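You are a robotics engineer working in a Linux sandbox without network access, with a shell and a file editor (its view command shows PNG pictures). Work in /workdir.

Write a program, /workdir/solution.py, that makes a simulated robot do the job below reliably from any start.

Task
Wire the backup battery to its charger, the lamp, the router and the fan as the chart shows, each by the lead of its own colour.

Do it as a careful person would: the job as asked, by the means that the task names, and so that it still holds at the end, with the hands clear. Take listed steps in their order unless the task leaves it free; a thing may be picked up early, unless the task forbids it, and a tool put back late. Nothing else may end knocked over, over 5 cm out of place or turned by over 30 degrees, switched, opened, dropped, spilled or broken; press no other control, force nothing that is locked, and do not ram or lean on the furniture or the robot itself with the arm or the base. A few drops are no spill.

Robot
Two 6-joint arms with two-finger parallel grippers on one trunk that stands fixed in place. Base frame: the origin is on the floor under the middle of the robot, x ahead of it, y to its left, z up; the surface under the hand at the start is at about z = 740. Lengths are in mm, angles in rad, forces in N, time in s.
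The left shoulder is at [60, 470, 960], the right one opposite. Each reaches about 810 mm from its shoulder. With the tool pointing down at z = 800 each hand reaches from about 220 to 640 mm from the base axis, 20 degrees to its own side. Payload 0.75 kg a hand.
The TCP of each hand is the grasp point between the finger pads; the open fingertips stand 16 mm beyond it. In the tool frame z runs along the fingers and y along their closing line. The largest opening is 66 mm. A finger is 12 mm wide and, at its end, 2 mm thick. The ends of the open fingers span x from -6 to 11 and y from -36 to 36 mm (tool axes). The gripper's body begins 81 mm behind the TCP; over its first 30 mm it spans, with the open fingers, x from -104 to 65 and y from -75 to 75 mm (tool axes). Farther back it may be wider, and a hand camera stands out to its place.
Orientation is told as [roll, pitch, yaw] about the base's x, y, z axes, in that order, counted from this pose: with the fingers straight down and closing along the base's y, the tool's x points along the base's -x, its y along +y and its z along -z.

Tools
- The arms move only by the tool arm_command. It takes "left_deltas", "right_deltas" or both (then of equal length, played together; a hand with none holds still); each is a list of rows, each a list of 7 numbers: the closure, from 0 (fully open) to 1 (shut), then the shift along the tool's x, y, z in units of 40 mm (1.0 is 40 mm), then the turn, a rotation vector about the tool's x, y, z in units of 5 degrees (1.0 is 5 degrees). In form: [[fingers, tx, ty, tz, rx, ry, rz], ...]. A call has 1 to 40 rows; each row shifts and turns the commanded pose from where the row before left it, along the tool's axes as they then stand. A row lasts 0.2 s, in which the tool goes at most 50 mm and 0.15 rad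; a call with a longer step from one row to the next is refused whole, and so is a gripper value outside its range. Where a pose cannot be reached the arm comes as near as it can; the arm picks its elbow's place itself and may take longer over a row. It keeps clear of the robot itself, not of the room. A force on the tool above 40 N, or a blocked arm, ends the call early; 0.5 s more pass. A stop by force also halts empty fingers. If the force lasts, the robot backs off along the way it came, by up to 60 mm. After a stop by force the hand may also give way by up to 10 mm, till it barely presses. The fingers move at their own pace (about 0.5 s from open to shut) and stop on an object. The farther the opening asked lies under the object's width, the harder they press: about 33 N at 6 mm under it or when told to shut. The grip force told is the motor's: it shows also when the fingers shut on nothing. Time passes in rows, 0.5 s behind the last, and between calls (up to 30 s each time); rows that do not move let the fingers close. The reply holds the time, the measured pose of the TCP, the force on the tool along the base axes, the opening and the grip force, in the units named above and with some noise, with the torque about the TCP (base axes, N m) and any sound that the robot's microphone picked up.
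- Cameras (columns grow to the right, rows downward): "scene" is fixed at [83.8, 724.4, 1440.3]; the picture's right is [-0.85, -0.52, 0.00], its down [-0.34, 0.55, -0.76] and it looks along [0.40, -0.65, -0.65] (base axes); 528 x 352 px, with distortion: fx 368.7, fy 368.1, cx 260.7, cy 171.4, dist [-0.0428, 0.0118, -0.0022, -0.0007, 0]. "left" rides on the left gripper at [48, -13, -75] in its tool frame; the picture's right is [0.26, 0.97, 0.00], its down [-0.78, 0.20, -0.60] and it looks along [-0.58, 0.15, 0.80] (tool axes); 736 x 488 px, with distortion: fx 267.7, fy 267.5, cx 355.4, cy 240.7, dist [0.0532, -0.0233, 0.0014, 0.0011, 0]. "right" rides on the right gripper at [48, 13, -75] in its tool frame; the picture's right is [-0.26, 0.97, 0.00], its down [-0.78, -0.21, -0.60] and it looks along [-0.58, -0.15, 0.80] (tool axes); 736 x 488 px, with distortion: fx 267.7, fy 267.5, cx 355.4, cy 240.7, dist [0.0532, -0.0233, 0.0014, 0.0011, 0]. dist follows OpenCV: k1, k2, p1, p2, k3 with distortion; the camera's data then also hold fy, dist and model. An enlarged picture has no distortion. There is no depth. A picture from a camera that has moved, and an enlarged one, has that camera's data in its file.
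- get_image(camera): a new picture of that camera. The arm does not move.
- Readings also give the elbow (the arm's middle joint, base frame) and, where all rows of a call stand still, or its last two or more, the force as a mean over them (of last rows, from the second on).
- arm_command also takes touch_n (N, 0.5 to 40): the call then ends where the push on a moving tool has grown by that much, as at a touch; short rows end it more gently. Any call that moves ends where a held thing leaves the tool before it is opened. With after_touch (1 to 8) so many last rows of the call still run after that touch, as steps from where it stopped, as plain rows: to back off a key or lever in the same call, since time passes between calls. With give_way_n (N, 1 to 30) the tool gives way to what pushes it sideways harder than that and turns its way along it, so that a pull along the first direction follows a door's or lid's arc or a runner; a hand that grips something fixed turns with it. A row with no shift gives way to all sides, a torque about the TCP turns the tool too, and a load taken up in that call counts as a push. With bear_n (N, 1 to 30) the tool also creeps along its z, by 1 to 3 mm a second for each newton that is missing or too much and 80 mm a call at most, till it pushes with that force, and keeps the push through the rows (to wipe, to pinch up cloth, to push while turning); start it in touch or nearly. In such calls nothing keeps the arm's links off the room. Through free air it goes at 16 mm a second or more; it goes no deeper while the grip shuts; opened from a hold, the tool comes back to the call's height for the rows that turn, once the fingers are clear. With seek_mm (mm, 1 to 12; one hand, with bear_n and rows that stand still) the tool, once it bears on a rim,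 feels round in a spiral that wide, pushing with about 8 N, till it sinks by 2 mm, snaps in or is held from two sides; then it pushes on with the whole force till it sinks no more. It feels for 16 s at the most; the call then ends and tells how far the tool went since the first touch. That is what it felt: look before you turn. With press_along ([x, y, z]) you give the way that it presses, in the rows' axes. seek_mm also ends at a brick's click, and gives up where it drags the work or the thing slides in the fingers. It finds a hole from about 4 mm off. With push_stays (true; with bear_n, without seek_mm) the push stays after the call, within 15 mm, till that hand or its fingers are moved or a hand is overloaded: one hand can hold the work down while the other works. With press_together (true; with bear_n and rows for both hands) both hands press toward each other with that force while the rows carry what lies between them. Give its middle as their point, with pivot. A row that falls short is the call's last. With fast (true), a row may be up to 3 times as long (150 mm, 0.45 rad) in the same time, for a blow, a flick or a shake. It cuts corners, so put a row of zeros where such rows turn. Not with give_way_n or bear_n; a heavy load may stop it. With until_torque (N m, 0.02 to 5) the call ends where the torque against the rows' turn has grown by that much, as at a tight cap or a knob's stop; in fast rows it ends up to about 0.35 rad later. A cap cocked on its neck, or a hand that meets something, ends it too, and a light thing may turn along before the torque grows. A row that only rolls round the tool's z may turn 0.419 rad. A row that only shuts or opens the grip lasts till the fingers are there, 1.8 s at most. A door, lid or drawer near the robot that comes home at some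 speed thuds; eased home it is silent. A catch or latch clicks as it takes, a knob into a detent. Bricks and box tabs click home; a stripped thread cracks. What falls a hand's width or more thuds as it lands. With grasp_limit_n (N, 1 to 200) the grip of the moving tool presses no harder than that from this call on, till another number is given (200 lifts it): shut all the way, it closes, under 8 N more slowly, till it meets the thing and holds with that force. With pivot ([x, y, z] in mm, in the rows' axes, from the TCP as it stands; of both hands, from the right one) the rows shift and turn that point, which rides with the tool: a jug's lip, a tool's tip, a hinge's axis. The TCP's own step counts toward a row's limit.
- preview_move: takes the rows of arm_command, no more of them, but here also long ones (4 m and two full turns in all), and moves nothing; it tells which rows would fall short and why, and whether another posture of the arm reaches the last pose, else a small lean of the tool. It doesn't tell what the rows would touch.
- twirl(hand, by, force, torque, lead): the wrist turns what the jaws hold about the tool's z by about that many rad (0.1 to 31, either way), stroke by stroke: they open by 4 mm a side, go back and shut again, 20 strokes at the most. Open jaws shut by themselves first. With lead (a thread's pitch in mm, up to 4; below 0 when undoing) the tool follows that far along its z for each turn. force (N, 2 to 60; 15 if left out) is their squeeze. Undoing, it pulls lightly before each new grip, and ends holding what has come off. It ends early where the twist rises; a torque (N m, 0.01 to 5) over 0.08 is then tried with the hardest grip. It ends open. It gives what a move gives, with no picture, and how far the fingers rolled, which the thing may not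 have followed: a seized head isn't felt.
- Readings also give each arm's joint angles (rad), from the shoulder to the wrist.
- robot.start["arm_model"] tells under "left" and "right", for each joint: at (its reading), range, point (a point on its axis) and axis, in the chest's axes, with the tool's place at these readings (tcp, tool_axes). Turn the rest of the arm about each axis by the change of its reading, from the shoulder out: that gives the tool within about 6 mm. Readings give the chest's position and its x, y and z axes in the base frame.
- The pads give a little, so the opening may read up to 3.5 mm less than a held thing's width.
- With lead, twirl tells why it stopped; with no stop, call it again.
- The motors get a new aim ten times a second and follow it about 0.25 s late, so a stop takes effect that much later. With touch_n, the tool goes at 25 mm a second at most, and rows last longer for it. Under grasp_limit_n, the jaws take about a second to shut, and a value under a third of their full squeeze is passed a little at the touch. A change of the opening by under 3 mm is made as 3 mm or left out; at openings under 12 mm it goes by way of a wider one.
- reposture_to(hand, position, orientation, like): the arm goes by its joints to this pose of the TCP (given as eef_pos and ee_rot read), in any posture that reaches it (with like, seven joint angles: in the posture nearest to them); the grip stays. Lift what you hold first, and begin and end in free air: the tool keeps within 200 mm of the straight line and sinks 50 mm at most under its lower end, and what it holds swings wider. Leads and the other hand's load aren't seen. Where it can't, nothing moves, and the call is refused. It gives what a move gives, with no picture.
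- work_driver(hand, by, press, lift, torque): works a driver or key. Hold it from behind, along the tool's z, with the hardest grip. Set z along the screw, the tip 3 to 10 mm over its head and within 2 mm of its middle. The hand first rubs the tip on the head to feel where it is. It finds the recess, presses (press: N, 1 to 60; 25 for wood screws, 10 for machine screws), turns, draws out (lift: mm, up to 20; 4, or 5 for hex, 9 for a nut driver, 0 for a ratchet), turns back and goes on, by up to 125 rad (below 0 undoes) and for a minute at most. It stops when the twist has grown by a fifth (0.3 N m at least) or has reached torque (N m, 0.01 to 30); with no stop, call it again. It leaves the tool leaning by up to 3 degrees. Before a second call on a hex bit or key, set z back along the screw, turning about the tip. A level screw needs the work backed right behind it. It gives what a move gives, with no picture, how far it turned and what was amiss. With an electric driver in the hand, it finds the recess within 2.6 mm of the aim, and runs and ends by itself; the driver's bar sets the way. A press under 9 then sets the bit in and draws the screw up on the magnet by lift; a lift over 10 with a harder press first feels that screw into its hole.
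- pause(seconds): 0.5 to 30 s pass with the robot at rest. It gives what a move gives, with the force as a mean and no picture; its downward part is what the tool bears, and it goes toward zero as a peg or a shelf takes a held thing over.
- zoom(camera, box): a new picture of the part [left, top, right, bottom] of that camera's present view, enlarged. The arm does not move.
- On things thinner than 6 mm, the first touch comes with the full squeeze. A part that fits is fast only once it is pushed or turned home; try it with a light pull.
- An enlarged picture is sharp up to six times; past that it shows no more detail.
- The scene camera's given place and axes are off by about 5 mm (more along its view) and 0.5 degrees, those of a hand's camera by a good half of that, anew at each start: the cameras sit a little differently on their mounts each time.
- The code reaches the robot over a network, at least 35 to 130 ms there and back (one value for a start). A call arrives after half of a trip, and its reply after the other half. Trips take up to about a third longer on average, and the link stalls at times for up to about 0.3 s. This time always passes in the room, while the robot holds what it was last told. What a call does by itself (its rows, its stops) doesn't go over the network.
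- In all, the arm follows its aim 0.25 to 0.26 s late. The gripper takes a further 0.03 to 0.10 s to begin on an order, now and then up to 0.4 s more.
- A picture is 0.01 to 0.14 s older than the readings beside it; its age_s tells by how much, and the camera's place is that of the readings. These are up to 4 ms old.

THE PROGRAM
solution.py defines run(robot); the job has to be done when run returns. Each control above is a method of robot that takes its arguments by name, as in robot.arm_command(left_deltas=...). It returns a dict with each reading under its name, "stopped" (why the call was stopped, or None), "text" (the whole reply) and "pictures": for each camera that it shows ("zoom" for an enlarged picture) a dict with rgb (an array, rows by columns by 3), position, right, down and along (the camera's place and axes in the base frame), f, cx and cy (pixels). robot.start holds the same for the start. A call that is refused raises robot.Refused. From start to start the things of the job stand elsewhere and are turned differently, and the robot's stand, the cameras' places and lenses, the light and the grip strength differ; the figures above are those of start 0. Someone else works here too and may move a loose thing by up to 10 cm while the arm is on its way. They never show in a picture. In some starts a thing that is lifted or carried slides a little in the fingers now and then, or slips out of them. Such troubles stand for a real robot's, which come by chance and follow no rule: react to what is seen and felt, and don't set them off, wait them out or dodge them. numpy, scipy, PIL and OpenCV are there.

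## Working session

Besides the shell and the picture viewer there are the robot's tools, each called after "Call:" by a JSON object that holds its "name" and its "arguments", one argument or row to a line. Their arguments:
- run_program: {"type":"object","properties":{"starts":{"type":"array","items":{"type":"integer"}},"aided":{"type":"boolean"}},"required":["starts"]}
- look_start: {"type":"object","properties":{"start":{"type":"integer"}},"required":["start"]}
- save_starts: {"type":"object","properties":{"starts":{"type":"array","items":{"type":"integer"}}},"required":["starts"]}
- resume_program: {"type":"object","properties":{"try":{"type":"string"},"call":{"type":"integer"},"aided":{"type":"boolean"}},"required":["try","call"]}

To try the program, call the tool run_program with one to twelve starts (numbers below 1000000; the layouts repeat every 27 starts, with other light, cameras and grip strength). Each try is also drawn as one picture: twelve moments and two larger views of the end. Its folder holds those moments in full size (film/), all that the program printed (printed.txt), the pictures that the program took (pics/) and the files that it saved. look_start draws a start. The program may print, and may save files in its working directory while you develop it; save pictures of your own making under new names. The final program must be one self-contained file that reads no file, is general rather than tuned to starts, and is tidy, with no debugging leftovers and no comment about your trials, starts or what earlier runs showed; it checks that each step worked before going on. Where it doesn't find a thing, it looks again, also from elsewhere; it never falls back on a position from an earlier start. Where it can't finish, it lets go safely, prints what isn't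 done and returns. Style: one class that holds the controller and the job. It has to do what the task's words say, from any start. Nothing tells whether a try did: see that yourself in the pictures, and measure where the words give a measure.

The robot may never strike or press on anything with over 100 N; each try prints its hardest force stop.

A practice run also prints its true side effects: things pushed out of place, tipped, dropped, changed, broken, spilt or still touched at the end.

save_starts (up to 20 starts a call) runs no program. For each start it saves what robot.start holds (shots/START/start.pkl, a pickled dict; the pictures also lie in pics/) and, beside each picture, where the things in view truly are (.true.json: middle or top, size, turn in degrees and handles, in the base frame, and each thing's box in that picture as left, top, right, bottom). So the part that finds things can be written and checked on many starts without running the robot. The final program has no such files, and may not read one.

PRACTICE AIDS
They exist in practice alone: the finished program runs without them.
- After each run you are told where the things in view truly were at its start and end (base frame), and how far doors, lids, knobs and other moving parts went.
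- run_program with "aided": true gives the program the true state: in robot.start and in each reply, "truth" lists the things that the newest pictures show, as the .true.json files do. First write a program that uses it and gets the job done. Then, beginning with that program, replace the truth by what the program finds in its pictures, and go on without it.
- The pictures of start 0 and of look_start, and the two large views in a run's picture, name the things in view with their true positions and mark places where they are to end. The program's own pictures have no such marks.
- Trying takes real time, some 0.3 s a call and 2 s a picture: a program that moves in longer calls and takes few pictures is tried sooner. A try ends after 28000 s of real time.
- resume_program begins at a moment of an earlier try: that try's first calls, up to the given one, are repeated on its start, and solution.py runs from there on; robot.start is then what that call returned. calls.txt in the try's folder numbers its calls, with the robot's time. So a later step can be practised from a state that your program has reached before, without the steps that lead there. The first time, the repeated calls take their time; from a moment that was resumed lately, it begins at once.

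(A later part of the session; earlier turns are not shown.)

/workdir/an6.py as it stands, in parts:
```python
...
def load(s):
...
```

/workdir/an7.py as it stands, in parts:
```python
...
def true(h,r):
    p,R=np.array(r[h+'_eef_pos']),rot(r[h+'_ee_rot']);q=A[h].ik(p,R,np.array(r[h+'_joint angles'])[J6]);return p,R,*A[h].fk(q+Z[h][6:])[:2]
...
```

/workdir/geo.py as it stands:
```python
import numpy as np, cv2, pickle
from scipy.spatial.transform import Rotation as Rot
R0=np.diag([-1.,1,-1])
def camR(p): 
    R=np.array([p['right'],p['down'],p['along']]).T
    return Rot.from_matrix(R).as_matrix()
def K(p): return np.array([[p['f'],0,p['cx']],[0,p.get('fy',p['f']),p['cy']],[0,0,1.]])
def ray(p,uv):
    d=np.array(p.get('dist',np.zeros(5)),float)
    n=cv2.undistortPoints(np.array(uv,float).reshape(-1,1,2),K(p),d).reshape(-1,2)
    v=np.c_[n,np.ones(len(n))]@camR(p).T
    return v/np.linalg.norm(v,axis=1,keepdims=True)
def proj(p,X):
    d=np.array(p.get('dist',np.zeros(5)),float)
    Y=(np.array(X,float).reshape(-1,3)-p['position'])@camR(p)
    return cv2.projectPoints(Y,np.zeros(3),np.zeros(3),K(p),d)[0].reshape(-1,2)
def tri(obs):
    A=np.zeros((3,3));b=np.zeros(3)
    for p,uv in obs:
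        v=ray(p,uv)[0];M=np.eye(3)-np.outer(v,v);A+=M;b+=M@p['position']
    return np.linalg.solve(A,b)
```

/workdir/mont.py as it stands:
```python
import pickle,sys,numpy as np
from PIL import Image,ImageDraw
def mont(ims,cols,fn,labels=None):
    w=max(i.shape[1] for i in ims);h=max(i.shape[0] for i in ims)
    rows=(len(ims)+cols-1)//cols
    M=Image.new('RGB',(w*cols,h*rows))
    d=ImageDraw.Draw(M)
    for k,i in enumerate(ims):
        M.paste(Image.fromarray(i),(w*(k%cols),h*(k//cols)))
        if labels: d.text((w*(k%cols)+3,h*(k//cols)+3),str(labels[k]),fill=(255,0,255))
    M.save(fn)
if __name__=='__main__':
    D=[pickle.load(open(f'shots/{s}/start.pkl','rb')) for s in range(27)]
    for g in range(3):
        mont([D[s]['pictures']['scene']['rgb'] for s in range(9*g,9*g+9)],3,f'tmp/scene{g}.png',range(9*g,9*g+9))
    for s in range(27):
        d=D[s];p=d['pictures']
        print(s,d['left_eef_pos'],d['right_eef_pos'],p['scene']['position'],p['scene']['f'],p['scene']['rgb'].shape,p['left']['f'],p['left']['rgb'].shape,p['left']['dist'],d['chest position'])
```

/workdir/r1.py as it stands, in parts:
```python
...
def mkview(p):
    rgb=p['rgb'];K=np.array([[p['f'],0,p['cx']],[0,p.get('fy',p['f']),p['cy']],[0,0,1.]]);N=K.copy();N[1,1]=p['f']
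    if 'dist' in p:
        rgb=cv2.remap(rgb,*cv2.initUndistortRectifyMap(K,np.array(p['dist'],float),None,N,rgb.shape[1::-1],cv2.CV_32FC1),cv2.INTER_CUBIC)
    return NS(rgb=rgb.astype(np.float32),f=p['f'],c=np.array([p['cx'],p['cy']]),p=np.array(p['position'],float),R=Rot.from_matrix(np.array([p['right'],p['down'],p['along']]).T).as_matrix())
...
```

View /workdir/tmp/a.png

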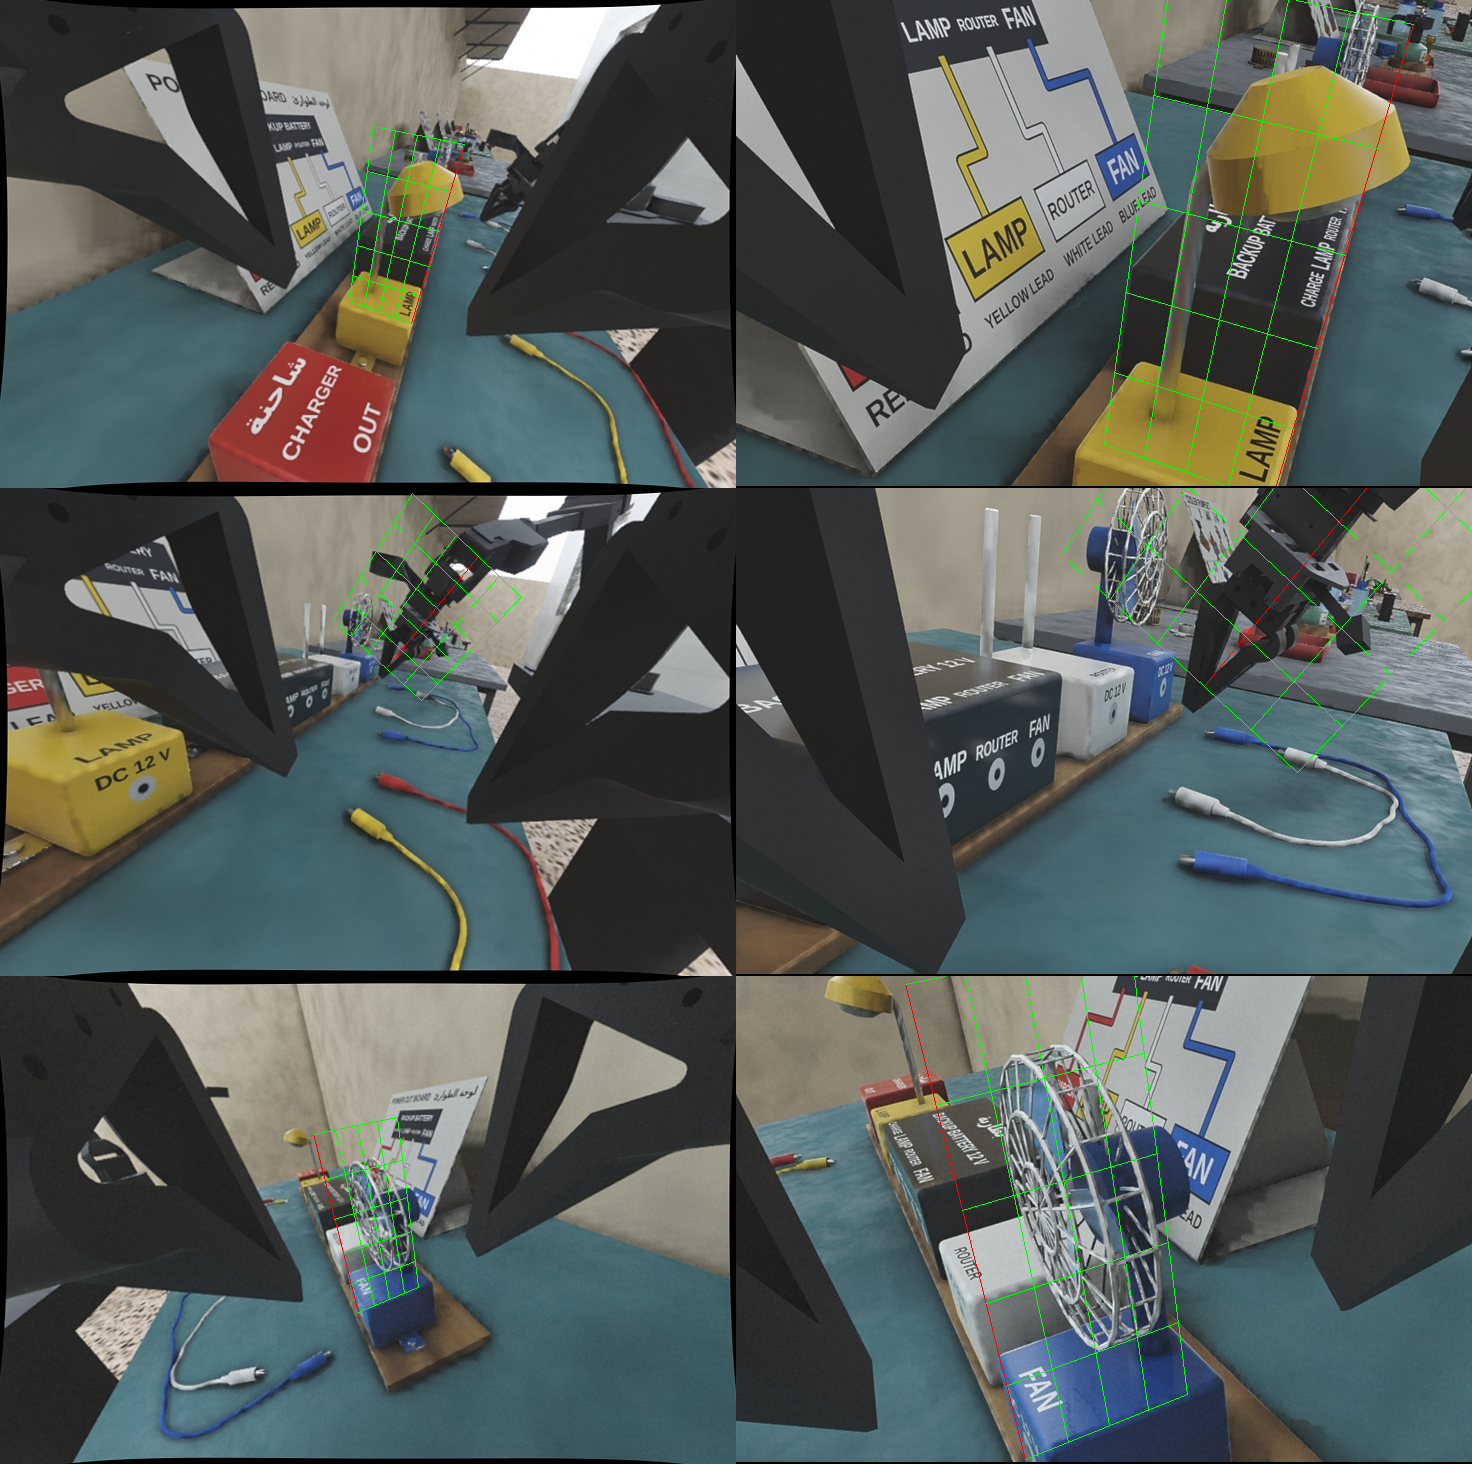

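```bash
cd /workdir; mkdir -p src; cat > src/a_head.py <<'E'
"""Wires the backup battery to its charger, the lamp, the router and the fan.

The hands' cameras find the socket rings and, from them, the board and the arms' own errors.
Each plug is then taken from the table, measured in the fingers, steered onto its socket by
sight and pushed home. Lengths are in mm, angles in rad, forces in N.
"""
from types import SimpleNamespace as NS

import cv2
import numpy as np
from scipy.ndimage import gaussian_filter1d
from scipy.optimize import least_squares
from scipy.spatial.transform import Rotation

UP = np.array([0.0, 0.0, 1.0])
FINGERS_DOWN = np.diag([-1.0, 1.0, -1.0])
JOINTS = [0, 1, 3, 4, 5, 6]
SIDE = {"left": 1, "right": -1}
TABLE = 740.0

# The sockets from left to right: name, place along the board, colour of the face, lead.
SOCKETS = [("charger", 348.0, "red", "red"), ("lamp", 209.5, "yellow", "yellow"),
           ("battery CHARGE", 78.0, "black", "red"), ("battery LAMP", 26.0, "black", "yellow"),
           ("battery ROUTER", -26.0, "black", "white"), ("battery FAN", -78.0, "black", "blue"),
           ("router", -211.5, "white", "white"), ("fan", -349.0, "blue", "blue")]
ALONG = np.array([s[1] for s in SOCKETS])
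SOCKET_HEIGHT, RING, HOLE = 45.0, 9.1, 3.25

# A plug: a pin, a round body, and a boot that tapers to the cord.
PIN, BODY, BOOT = 10.0, 30.0, 10.0
BODY_R, BOOT_R, BOOT_END_R, CORD_R, BEVEL = 6.43, 4.46, 2.97, 2.25, 0.75
TINT = {"red": (1.0, -1.0, 0.0), "yellow": (0.7, 0.3, -1.0), "blue": (-0.3, -0.7, 1.0), "white": (1.0, 0.0, 0.0)}


def unit(v):
    return v / np.maximum(np.linalg.norm(v, axis=-1, keepdims=True), 1e-9)


def turn(vector):
    """Rotation matrix of a rotation vector."""
    return cv2.Rodrigues(np.asarray(vector, float))[0]


def turn_of(matrix):
    """Rotation vector of a rotation matrix."""
    return Rotation.from_matrix(matrix).as_rotvec()


def heading(yaw, rise=0.0):
    return np.array([np.cos(yaw) * np.cos(rise), np.sin(yaw) * np.cos(rise), np.sin(rise)])


def yaw_of(v):
    return np.arctan2(v[1], v[0])


def attitude(yaw, lean, roll=0.0):
    """Tool axes with the fingertips leaning ahead along yaw, rolled about that direction."""
    return turn([0, 0, yaw]) @ turn([roll, 0, 0]) @ turn([0, -lean, 0]) @ FINGERS_DOWN


def spokes(normal, count):
    """Unit vectors round a normal."""
    first = unit(np.cross(UP, normal))
    a = np.arange(count)[:, None] * 2 * np.pi / count
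    return np.cos(a) * first + np.sin(a) * np.cross(normal, first)


E
cat > src/b_vision.py <<'E'
def project(view, points):
    local = (points - view.p) @ view.R
    return local[..., :2] / np.maximum(local[..., 2:], 1e-3) * view.f + view.c


def sight(view, pixel):
    return unit(view.R @ np.append((pixel - view.c) / view.f, 1.0))


def in_picture(view, pixels, margin=3):
    return ((pixels > margin) & (pixels < np.array(view.rgb.shape[1::-1]) - 1 - margin)).all(-1)


def sample(image, pixels):
    grid = pixels.reshape(-1, pixels.shape[-2], 2).astype(np.float32)
    found = cv2.remap(image, grid, None, cv2.INTER_LINEAR, borderMode=cv2.BORDER_REPLICATE)
    return found.reshape(pixels.shape[:-1] + image.shape[2:])


def slopes(image, pixels, normals, reach):
    """Offsets along the normals, and the picture's slope at each."""
    count = int(max(reach, 1.5) * 3) + 9
    offsets = np.arange(-count, count + 1) / 3
    line = pixels[:, None] + normals[:, None] * offsets[:, None]
    across = normals[:, None, ::-1] * [1, -1]
    profile = sum(sample(image, line + k * across) for k in (-1, 0, 1)) / 3
    return offsets[8:-8], gaussian_filter1d(profile, 3, axis=1, order=1)[:, 8:-8] * 3


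def peaks(offsets, slope):
    """Place and height of each row's highest peak."""
    k = slope[:, 1:-1].argmax(1) + 1
    a, b, c = (slope[np.arange(len(k)), k + j] for j in (-1, 0, 1))
    return offsets[k] + np.clip((a - c) / np.minimum(2 * (a - 2 * b + c), -1e-6), -1, 1) / 3, b


def robust_step(jacobian, offsets, weights, scale, firmness, drift):
    """Outlier-proof step of an outline's pose towards measured edges, held by a prior."""
    step = np.zeros(jacobian.shape[1])
    for _ in range(5):
        w = weights / (1 + ((offsets - jacobian @ step) / scale) ** 2)
        step = np.linalg.solve(jacobian.T @ (jacobian * w[:, None]) + firmness,
                               jacobian.T @ (w * offsets) - firmness @ drift)
    return step, offsets - jacobian @ step


def colour_masks(rgb):
    """Where the picture shows the colour of each lead, and of the table."""
    hue, sat, val = cv2.split(cv2.cvtColor(cv2.GaussianBlur(rgb, (0, 0), 0.7) / 255, cv2.COLOR_RGB2HSV))
    table = (hue > 155) & (hue < 207) & (sat > 0.2) & (val > 0.12)
    level = np.median(val[table]) if table.sum() > 50 else 0.45
    return {"red": ((hue < 14) | (hue > 340)) & (sat > 0.4) & (val > 0.15),
            "yellow": (hue > 40) & (hue < 68) & (sat > 0.42) & (val > 0.25),
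            "blue": (hue > 211) & (hue < 245) & (sat > 0.45) & (val > 0.18),
            "white": (sat < 0.2) & (val > 1.0 * level), "table": table}


def face_colour(rgb):
    r, g, b = rgb
    if r > 1.7 * g and r > 50:
        return "red"
    if min(r, g) > 1.5 * b and r > 70:
        return "yellow"
    if b > 1.7 * r and b > 1.4 * g and b > 60:
        return "blue"
    return "white" if min(rgb) > 90 else "black"


def fit_ring(view, centre, normal, play=0.15, reaches=(2, 1.5, 1, 0.6, 0.4, 0.4), depth=50.0, hidden=None):
    """Fits a socket's ring and hole. play and depth tell how far normal and distance are trusted."""
    count = 72
    start = np.r_[centre, yaw_of(normal), np.arcsin(normal[2])]
    radii = np.repeat([RING, HOLE], count)[:, None]
    ray = unit(centre - view.p)
    firmness = np.diag([4e-4, 4e-4, 4e-4, (0.5 / play) ** 2, (0.5 / play) ** 2])
    firmness[:3, :3] += np.outer(ray, ray) * (0.5 / depth) ** 2

    def outline(x, wider=0.0):
        return project(view, x[:3] + np.tile(spokes(heading(*x[3:]), count), (2, 1)) * (radii + wider))

    x = start.copy()
    for reach in reaches:
        pixels = outline(x)
        outward = outline(x, 1.0) - pixels
        scale = np.linalg.norm(outward, axis=1).mean()
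        tangent = np.concatenate([np.roll(u, 1, 0) - np.roll(u, -1, 0) for u in np.split(pixels, 2)])
        normals = unit(tangent[:, ::-1] * [1, -1])
        normals *= np.sign((normals * outward).sum(1))[:, None]
        free = in_picture(view, pixels) & (True if hidden is None else sample(hidden, pixels) < 0.5)
        if free[:count].sum() < 6 or scale > 40:
            return None
        inner, outer = (sample(view.rgb, outline(x, d))[:count][free[:count]] for d in (-2.2, 2.2))
        step_up = outer - inner
        strong = np.linalg.norm(step_up, axis=1) >= np.median(np.linalg.norm(step_up, axis=1))
        offsets, slope = slopes(view.rgb, pixels, normals, reach * scale)
        found, height = peaks(offsets, np.r_[slope[:count] @ unit(np.median(step_up[strong], axis=0)),
                                             slope[count:].sum(2) / 3 ** 0.5])
        seen = free & (height > 2)
        jacobian = np.array([((outline(x + e * 1e-4) - pixels) * normals).sum(1) / 1e-4 for e in np.eye(5)]).T
        step, rest = robust_step(jacobian, found, seen * np.repeat([1, 0.3], count),
                                 max(0.4, reach * scale / 4), firmness, x - start)
        x += step
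    good = seen & (np.abs(rest) < max(0.6, 0.12 * scale))
    return NS(centre=x[:3], normal=heading(*x[3:]), rim=good[:count].mean(), hole=good[count:].mean(),
              size=scale * RING, face=face_colour(np.median(outer, axis=0)))


def find_rings(view):
    """All socket rings that the picture shows whole: dark spots in an even, lighter collar."""
    grey = cv2.GaussianBlur(view.rgb.min(2), (0, 0), 0.7)
    circle = spokes(heading(0), 16)
    spots = []
    for level in range(24, 170, 12):
        _, labels, stats, centres = cv2.connectedComponentsWithStats((grey < level).astype(np.uint8))
        area, box = stats[:, 4], stats[:, 2:4]
        for i in np.flatnonzero((area >= 10) & (area < 9000) & (area > 0.45 * box.prod(1))
                                & (box.max(1) < 3 * box.min(1))):
            x, y, w, h, _ = stats[i]
            spread = np.cov(np.argwhere(labels[y:y + h, x:x + w] == i)[:, ::-1].T) + np.eye(2) / 12
            shape = 2 * np.linalg.cholesky(spread)
            if abs(area[i] / (np.pi * np.linalg.det(shape)) - 1) < 0.08:
                tones = sample(grey, centres[i] + np.multiply.outer([0.4, 1.7, 2.1], circle[:, 1:] @ shape.T))
                spots.append((np.percentile(tones[1:], 10) - tones[0].mean() - 2 * tones[1:].std(), centres[i], shape))
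    rings, tried = [], []
    for score, pixel, shape in sorted(spots, key=lambda s: -s[0]):
        ray = sight(view, pixel)
        if score < 12 or ray[0] < 0.35 or ray[2] > 0.1 or any(np.linalg.norm(pixel - t) < 4 for t in tried):
            continue
        tried.append(pixel)
        model = project(view, view.p + ray * 200 + circle * HOLE)
        distance = 200 * np.sqrt(np.sqrt(np.linalg.det(2 * np.cov(model.T, bias=True))) / np.linalg.det(shape))
        fits = [fit_ring(view, view.p + ray * distance * k, heading(0)) for k in (1, 0.8, 1.2)]
        ring = max(filter(None, fits), key=lambda r: r.rim, default=None)
        if ring and ring.rim > 0.75 and ring.size > 6 and abs(ring.centre[2] - TABLE - SOCKET_HEIGHT) < 80:
            rings.append(ring)
    return rings


def name_rings(rings):
    """Pairs of socket number and ring, by the faces' colours and the rings' spacing."""
    readings = set()
    for anchor in rings:
        for k in range(len(SOCKETS)):
            places = [ALONG[k] + np.sign(r.centre[1] - anchor.centre[1]) * np.linalg.norm(r.centre - anchor.centre)
                      for r in rings]
            nearest = [int(np.abs(place - ALONG).argmin()) for place in places]
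            readings.add(tuple((j, i) for i, j in enumerate(nearest)
                               if abs(places[i] - ALONG[j]) < 14 and SOCKETS[j][2] == rings[i].face))
    best = [r for r in readings if len(r) == max(map(len, readings))]
    return [(j, rings[i]) for j, i in best[0]] if len(best) == 1 else []


def plug_outline(view, front, axis):
    """Points of the silhouettes of plugs with these front faces and axes: pixels and outward normals."""
    front, axis = front[..., None, :], axis[..., None, :]
    ahead = ((view.p - front) * axis).sum(-1, keepdims=True)
    toward = view.p - front - ahead * axis
    away = np.linalg.norm(toward, axis=-1, keepdims=True) + 1e-6
    toward = toward / away
    part, side, t = (OUTLINE[:, i:i + 1] for i in range(3))
    taper = (BOOT_R - BOOT_END_R) / BOOT
    on_body = np.arccos(np.clip(BODY_R / away, -1, 1))
    on_boot = np.arccos(np.clip((BOOT_R + taper * (ahead + BODY)) / away, -1, 1))
    parts = [part == i for i in range(5)]
    place = np.select(parts, [-t * (BODY - BEVEL), -BODY - t * BOOT, 0, 0.3 * BEVEL - BODY, -BODY - BOOT])
    radius = np.select(parts, [BODY_R, BOOT_R - taper * t * BOOT, BODY_R, BODY_R - 0.3 * BEVEL, BOOT_END_R])
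    angle = side * np.select(parts, [on_body, on_boot, np.where(ahead < 0, t * on_body, np.pi - t * (np.pi - on_body)),
                                     on_body - t * np.sign(ahead + BODY), on_boot - t * np.sign(ahead + BODY + BOOT)])
    radial = np.cos(angle) * toward + np.sin(angle) * np.cross(axis, toward)
    points = front + place * axis + radius * radial
    tangent = np.where(part >= 2, np.cross(axis, radial), axis + parts[1] * taper * radial)
    pixels = project(view, points)
    normals = unit(project(view, points + 0.01 * tangent) - pixels)[..., ::-1] * [1, -1]
    core = project(view, front - axis * np.where(parts[1] | parts[4], BODY + BOOT / 2, BODY / 2))
    return pixels, normals * np.sign(((pixels - core) * normals).sum(-1, keepdims=True))


def plug_hulls(view, front, axis):
    """Convex outlines in the picture of a plug's body, its boot and the start of its cord."""
    rim = spokes(axis, 24)
    rings = [((0, BODY_R), (BODY - BEVEL, BODY_R)), ((BODY, BOOT_R), (BODY + BOOT, BOOT_END_R)),
             ((BODY + BOOT, CORD_R), (BODY + BOOT + 15, CORD_R + 0.5))]
    return [cv2.convexHull(np.concatenate([project(view, front - s * axis + r * rim) for s, r in ends])
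                           .astype(np.float32)) for ends in rings]


def best_guess(view, colour, fronts, axes, use, band):
    """The candidate pose whose outline best parts the plug's colour from what is round it."""
    tint = cv2.GaussianBlur(view.rgb @ np.float32(TINT[colour]), (0, 0), max(0.7, band / 3))
    pixels, normals = plug_outline(view, fronts, axes)
    pixels, normals = pixels[:, use], normals[:, use]
    contrast = sample(tint, pixels - band * normals) - sample(tint, pixels + band * normals)
    best = np.argmax(np.tanh(contrast / 40).mean(1))
    return fronts[best], axes[best]


def fit_plug(view, colour, front, axis, firmness, reaches, use=True):
    """Fits a plug's outline. firmness holds place, yaw and rise to their starting values."""
    tint = view.rgb @ np.float32(TINT[colour])
    start = np.r_[front, yaw_of(axis), np.arcsin(axis[2])]
    x = start.copy()
    for reach in reaches:
        scale = view.f / np.linalg.norm(x[:3] - view.p)
        if not 0.3 < scale < 40:
            return None
        trials = x + np.r_[np.zeros((1, 5)), np.eye(5) * 1e-4]
        outlines, normals = plug_outline(view, trials[:, :3], heading(*trials[:, 3:].T).T)
        pixels, normals = outlines[0], normals[0]
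        hulls = plug_hulls(view, x[:3], heading(*x[3:]))
        bare = np.array([all(cv2.pointPolygonTest(hull, tuple(u), False) < 0 for hull in hulls)
                         for u in pixels + 0.6 * scale * normals])
        bare &= in_picture(view, pixels) & use
        offsets, slope = slopes(tint, pixels, normals, reach * scale)
        found, height = peaks(offsets, -slope)
        seen = bare & (height > 2.5)
        jacobian = ((outlines[1:] - pixels) * normals).sum(2).T / 1e-4
        step, rest = robust_step(jacobian, found, seen, max(0.5, reach * scale / 4), firmness, x - start)
        x += step
    good = seen & (np.abs(rest) < max(0.8, 0.2 * scale))
    shares = [good[OUTLINE[:, 0] == i].sum() / max(3, bare[OUTLINE[:, 0] == i].sum()) for i in range(5)]
    return NS(colour=colour, front=x[:3], axis=heading(*x[3:]), match=good.sum() / max(30, bare.sum()),
              shares=shares, scale=scale)


def lying_plug(view, colour, middle, yaw):
    """The plug that lies near a place on the table, pointing along yaw or against it."""
    scale = view.f / np.linalg.norm(middle - view.p)
    firmness = np.diag([0.02, 0.02, 0.6, 1.0, 30.0]) ** 2
    rng = np.random.default_rng(0)
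    fits = []
    for way in (yaw, yaw + np.pi):
        axes = heading(way + rng.normal(0, 0.2, 400), np.zeros(400)).T
        fronts = middle + axes * (BODY / 2 + rng.normal(0, 3, (400, 1))) + rng.normal(0, 1.5, (400, 3)) * [1, 1, 0]
        front, axis = best_guess(view, colour, fronts, axes, OUTLINE[:, 0] < 3, 1.5 * scale)
        fits.append(fit_plug(view, colour, front, axis, firmness, (2.5, 2, 1.5, 1, 0.7, 0.5)))
    return max(filter(None, fits), key=lambda p: p.match + 0.3 * p.shares[1], default=None)


def top_view(view, low, high, height):
    """The picture as seen from above, one pixel a mm, on a level plane; rows run along x."""
    x, y = np.meshgrid(np.arange(low[0], high[0]), np.arange(low[1], high[1]), indexing="ij")
    pixels = project(view, np.stack([x, y, np.full(x.shape, height)], -1))
    return sample(view.rgb, pixels) * in_picture(view, pixels)[..., None].astype(np.float32)


def find_plugs(view, colour, low, high):
    """The plugs of one colour that lie on the table within a rectangle."""
    level = TABLE + BODY_R
    masks = colour_masks(top_view(view, low, high, level))
    solid = cv2.morphologyEx(masks[colour].astype(np.uint8), cv2.MORPH_CLOSE, np.ones((2, 2), np.uint8))
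    width = cv2.distanceTransform(solid, cv2.DIST_L2, 5)
    on_table = cv2.blur(masks["table"].astype(np.float32), (61, 61))
    count, labels, stats, _ = cv2.connectedComponentsWithStats((width > 4.3).astype(np.uint8))
    plugs = []
    for i in range(1, count):
        cells = np.argwhere(labels == i)
        if not 12 < len(cells) < 900 or on_table[tuple(cells.T)].mean() < 0.2:
            continue
        long_way = np.linalg.eigh(np.cov(cells.T))[1][:, 1]
        plug = lying_plug(view, colour, np.append(cells.mean(0) + low, level), yaw_of(long_way))
        if plug and plug.match > 0.55 and abs(plug.front[2] - level) < 25:
            plugs.append(plug)
    return plugs


E
python3 - <<'E'
s=open('/workdir/src/a_head.py').read()
s=s.replace('''TINT = {''','''# Points of its outline: part (body, boot, front rim, rear rim, boot's end), side, place on the part.
OUTLINE = np.array([(part, side, t) for side in (1, -1) for part, places in enumerate(
    [(0.04, 0.96, 20), (0.1, 0.92, 8), (0.05, 0.9, 10), (0.15, 1.1, 8), (0.15, 0.8, 4)]) for t in np.linspace(*places)])
TINT = {''')
open('/workdir/src/a_head.py','w').write(s)
E
cat > tv.py <<'E'
exec(open('src/a_head.py').read()+open('src/b_vision.py').read())
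import pickle,json,time
from r1 import mkview
from an2 import fit
np.set_printoptions(precision=1,suppress=True,linewidth=200)
from mont import mont
tot=0;miss=[];errs=[];ims=[];t0=time.time()
for s in range(27):
    d=pickle.load(open(f'shots/{s}/start.pkl','rb'))
    for c in['left','right']:
        T=[t for t in json.load(open(f'shots/{s}/pics/000_{c}.true.json'))['things']]
        v=mkview(d['pictures'][c]);T=[t for t in T if 'plug' in t['name'] and 'box' in t]
        for col in TINT:
            P=find_plugs(v,col,np.array([200,-600]),np.array([560,600]))
            for t in T:
                b=np.array(t['box'])
                if t['name'].startswith(col):
                    m=[p for p in P if np.linalg.norm(project(v,p.front-15*p.axis)-(b[:2]+b[2:])/2)<16]
                    P=[p for p in P if not any(p is x for x in m)]
                    if m: e=(np.degrees(yaw_of(m[0].axis))-t['yaw']-90+180)%360-180;errs.append((e,m[0].match))
                    if b.min()>8 and b[2]<728 and b[3]<480 and (not m or abs(e)>15):
                        miss.append((s,c,col,round(e) if m else None));x,y=(b[:2]+b[2:])//2;ims.append(cv2.resize(cv2.getRectSubPix(v.rgb.clip(0,255).astype(np.uint8),(60,60),(float(x),float(y))),(120,120)))
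            for p in P: print('false',s,c,col,p.front,round(p.match,2))
print(len(errs),'match pct',np.percentile(np.array(errs)[:,1],[2,10,50])*100,time.time()-t0)
mont(ims,12,'tmp/a.png',[f'{m[0]}{m[1][0]} {m[2]} {m[3]}' for m in miss])
E
python3 tv.py
```

```text
false 0 left white [217.2 494.7 746.3] 0.57
false 1 right white [ 283.3 -275.5  746.8] 0.6
false 3 left white [281.2 554.1 746.2] 0.55
false 7 left white [243.8 431.9 746.6] 0.59
false 9 left white [352.9 540.8 746.6] 0.61
false 9 left white [410.8 538.  746.4] 0.56
false 11 left white [218.9 -19.8 746.6] 0.56
false 16 left white [248.2 571.7 746.4] 0.57
false 16 right white [ 213.9 -595.   746.2] 0.58
false 18 left white [227.  220.3 746.4] 0.56
false 18 right white [ 216.3 -518.3  746.6] 0.58
false 22 left white [196.7 532.2 746.5] 0.79
false 22 left white [196.5 538.3 746.4] 0.73
false 23 left white [296.2 416.7 746.7] 0.56
false 23 left white [308.4 586.8 746.6] 0.7
false 25 right white [ 231.8 -506.1  746.6] 0.72
false 26 right white [ 231.5 -495.4  746.5] 0.64
296 match pct [66.4 84.  96.8] 29.750020265579224
```

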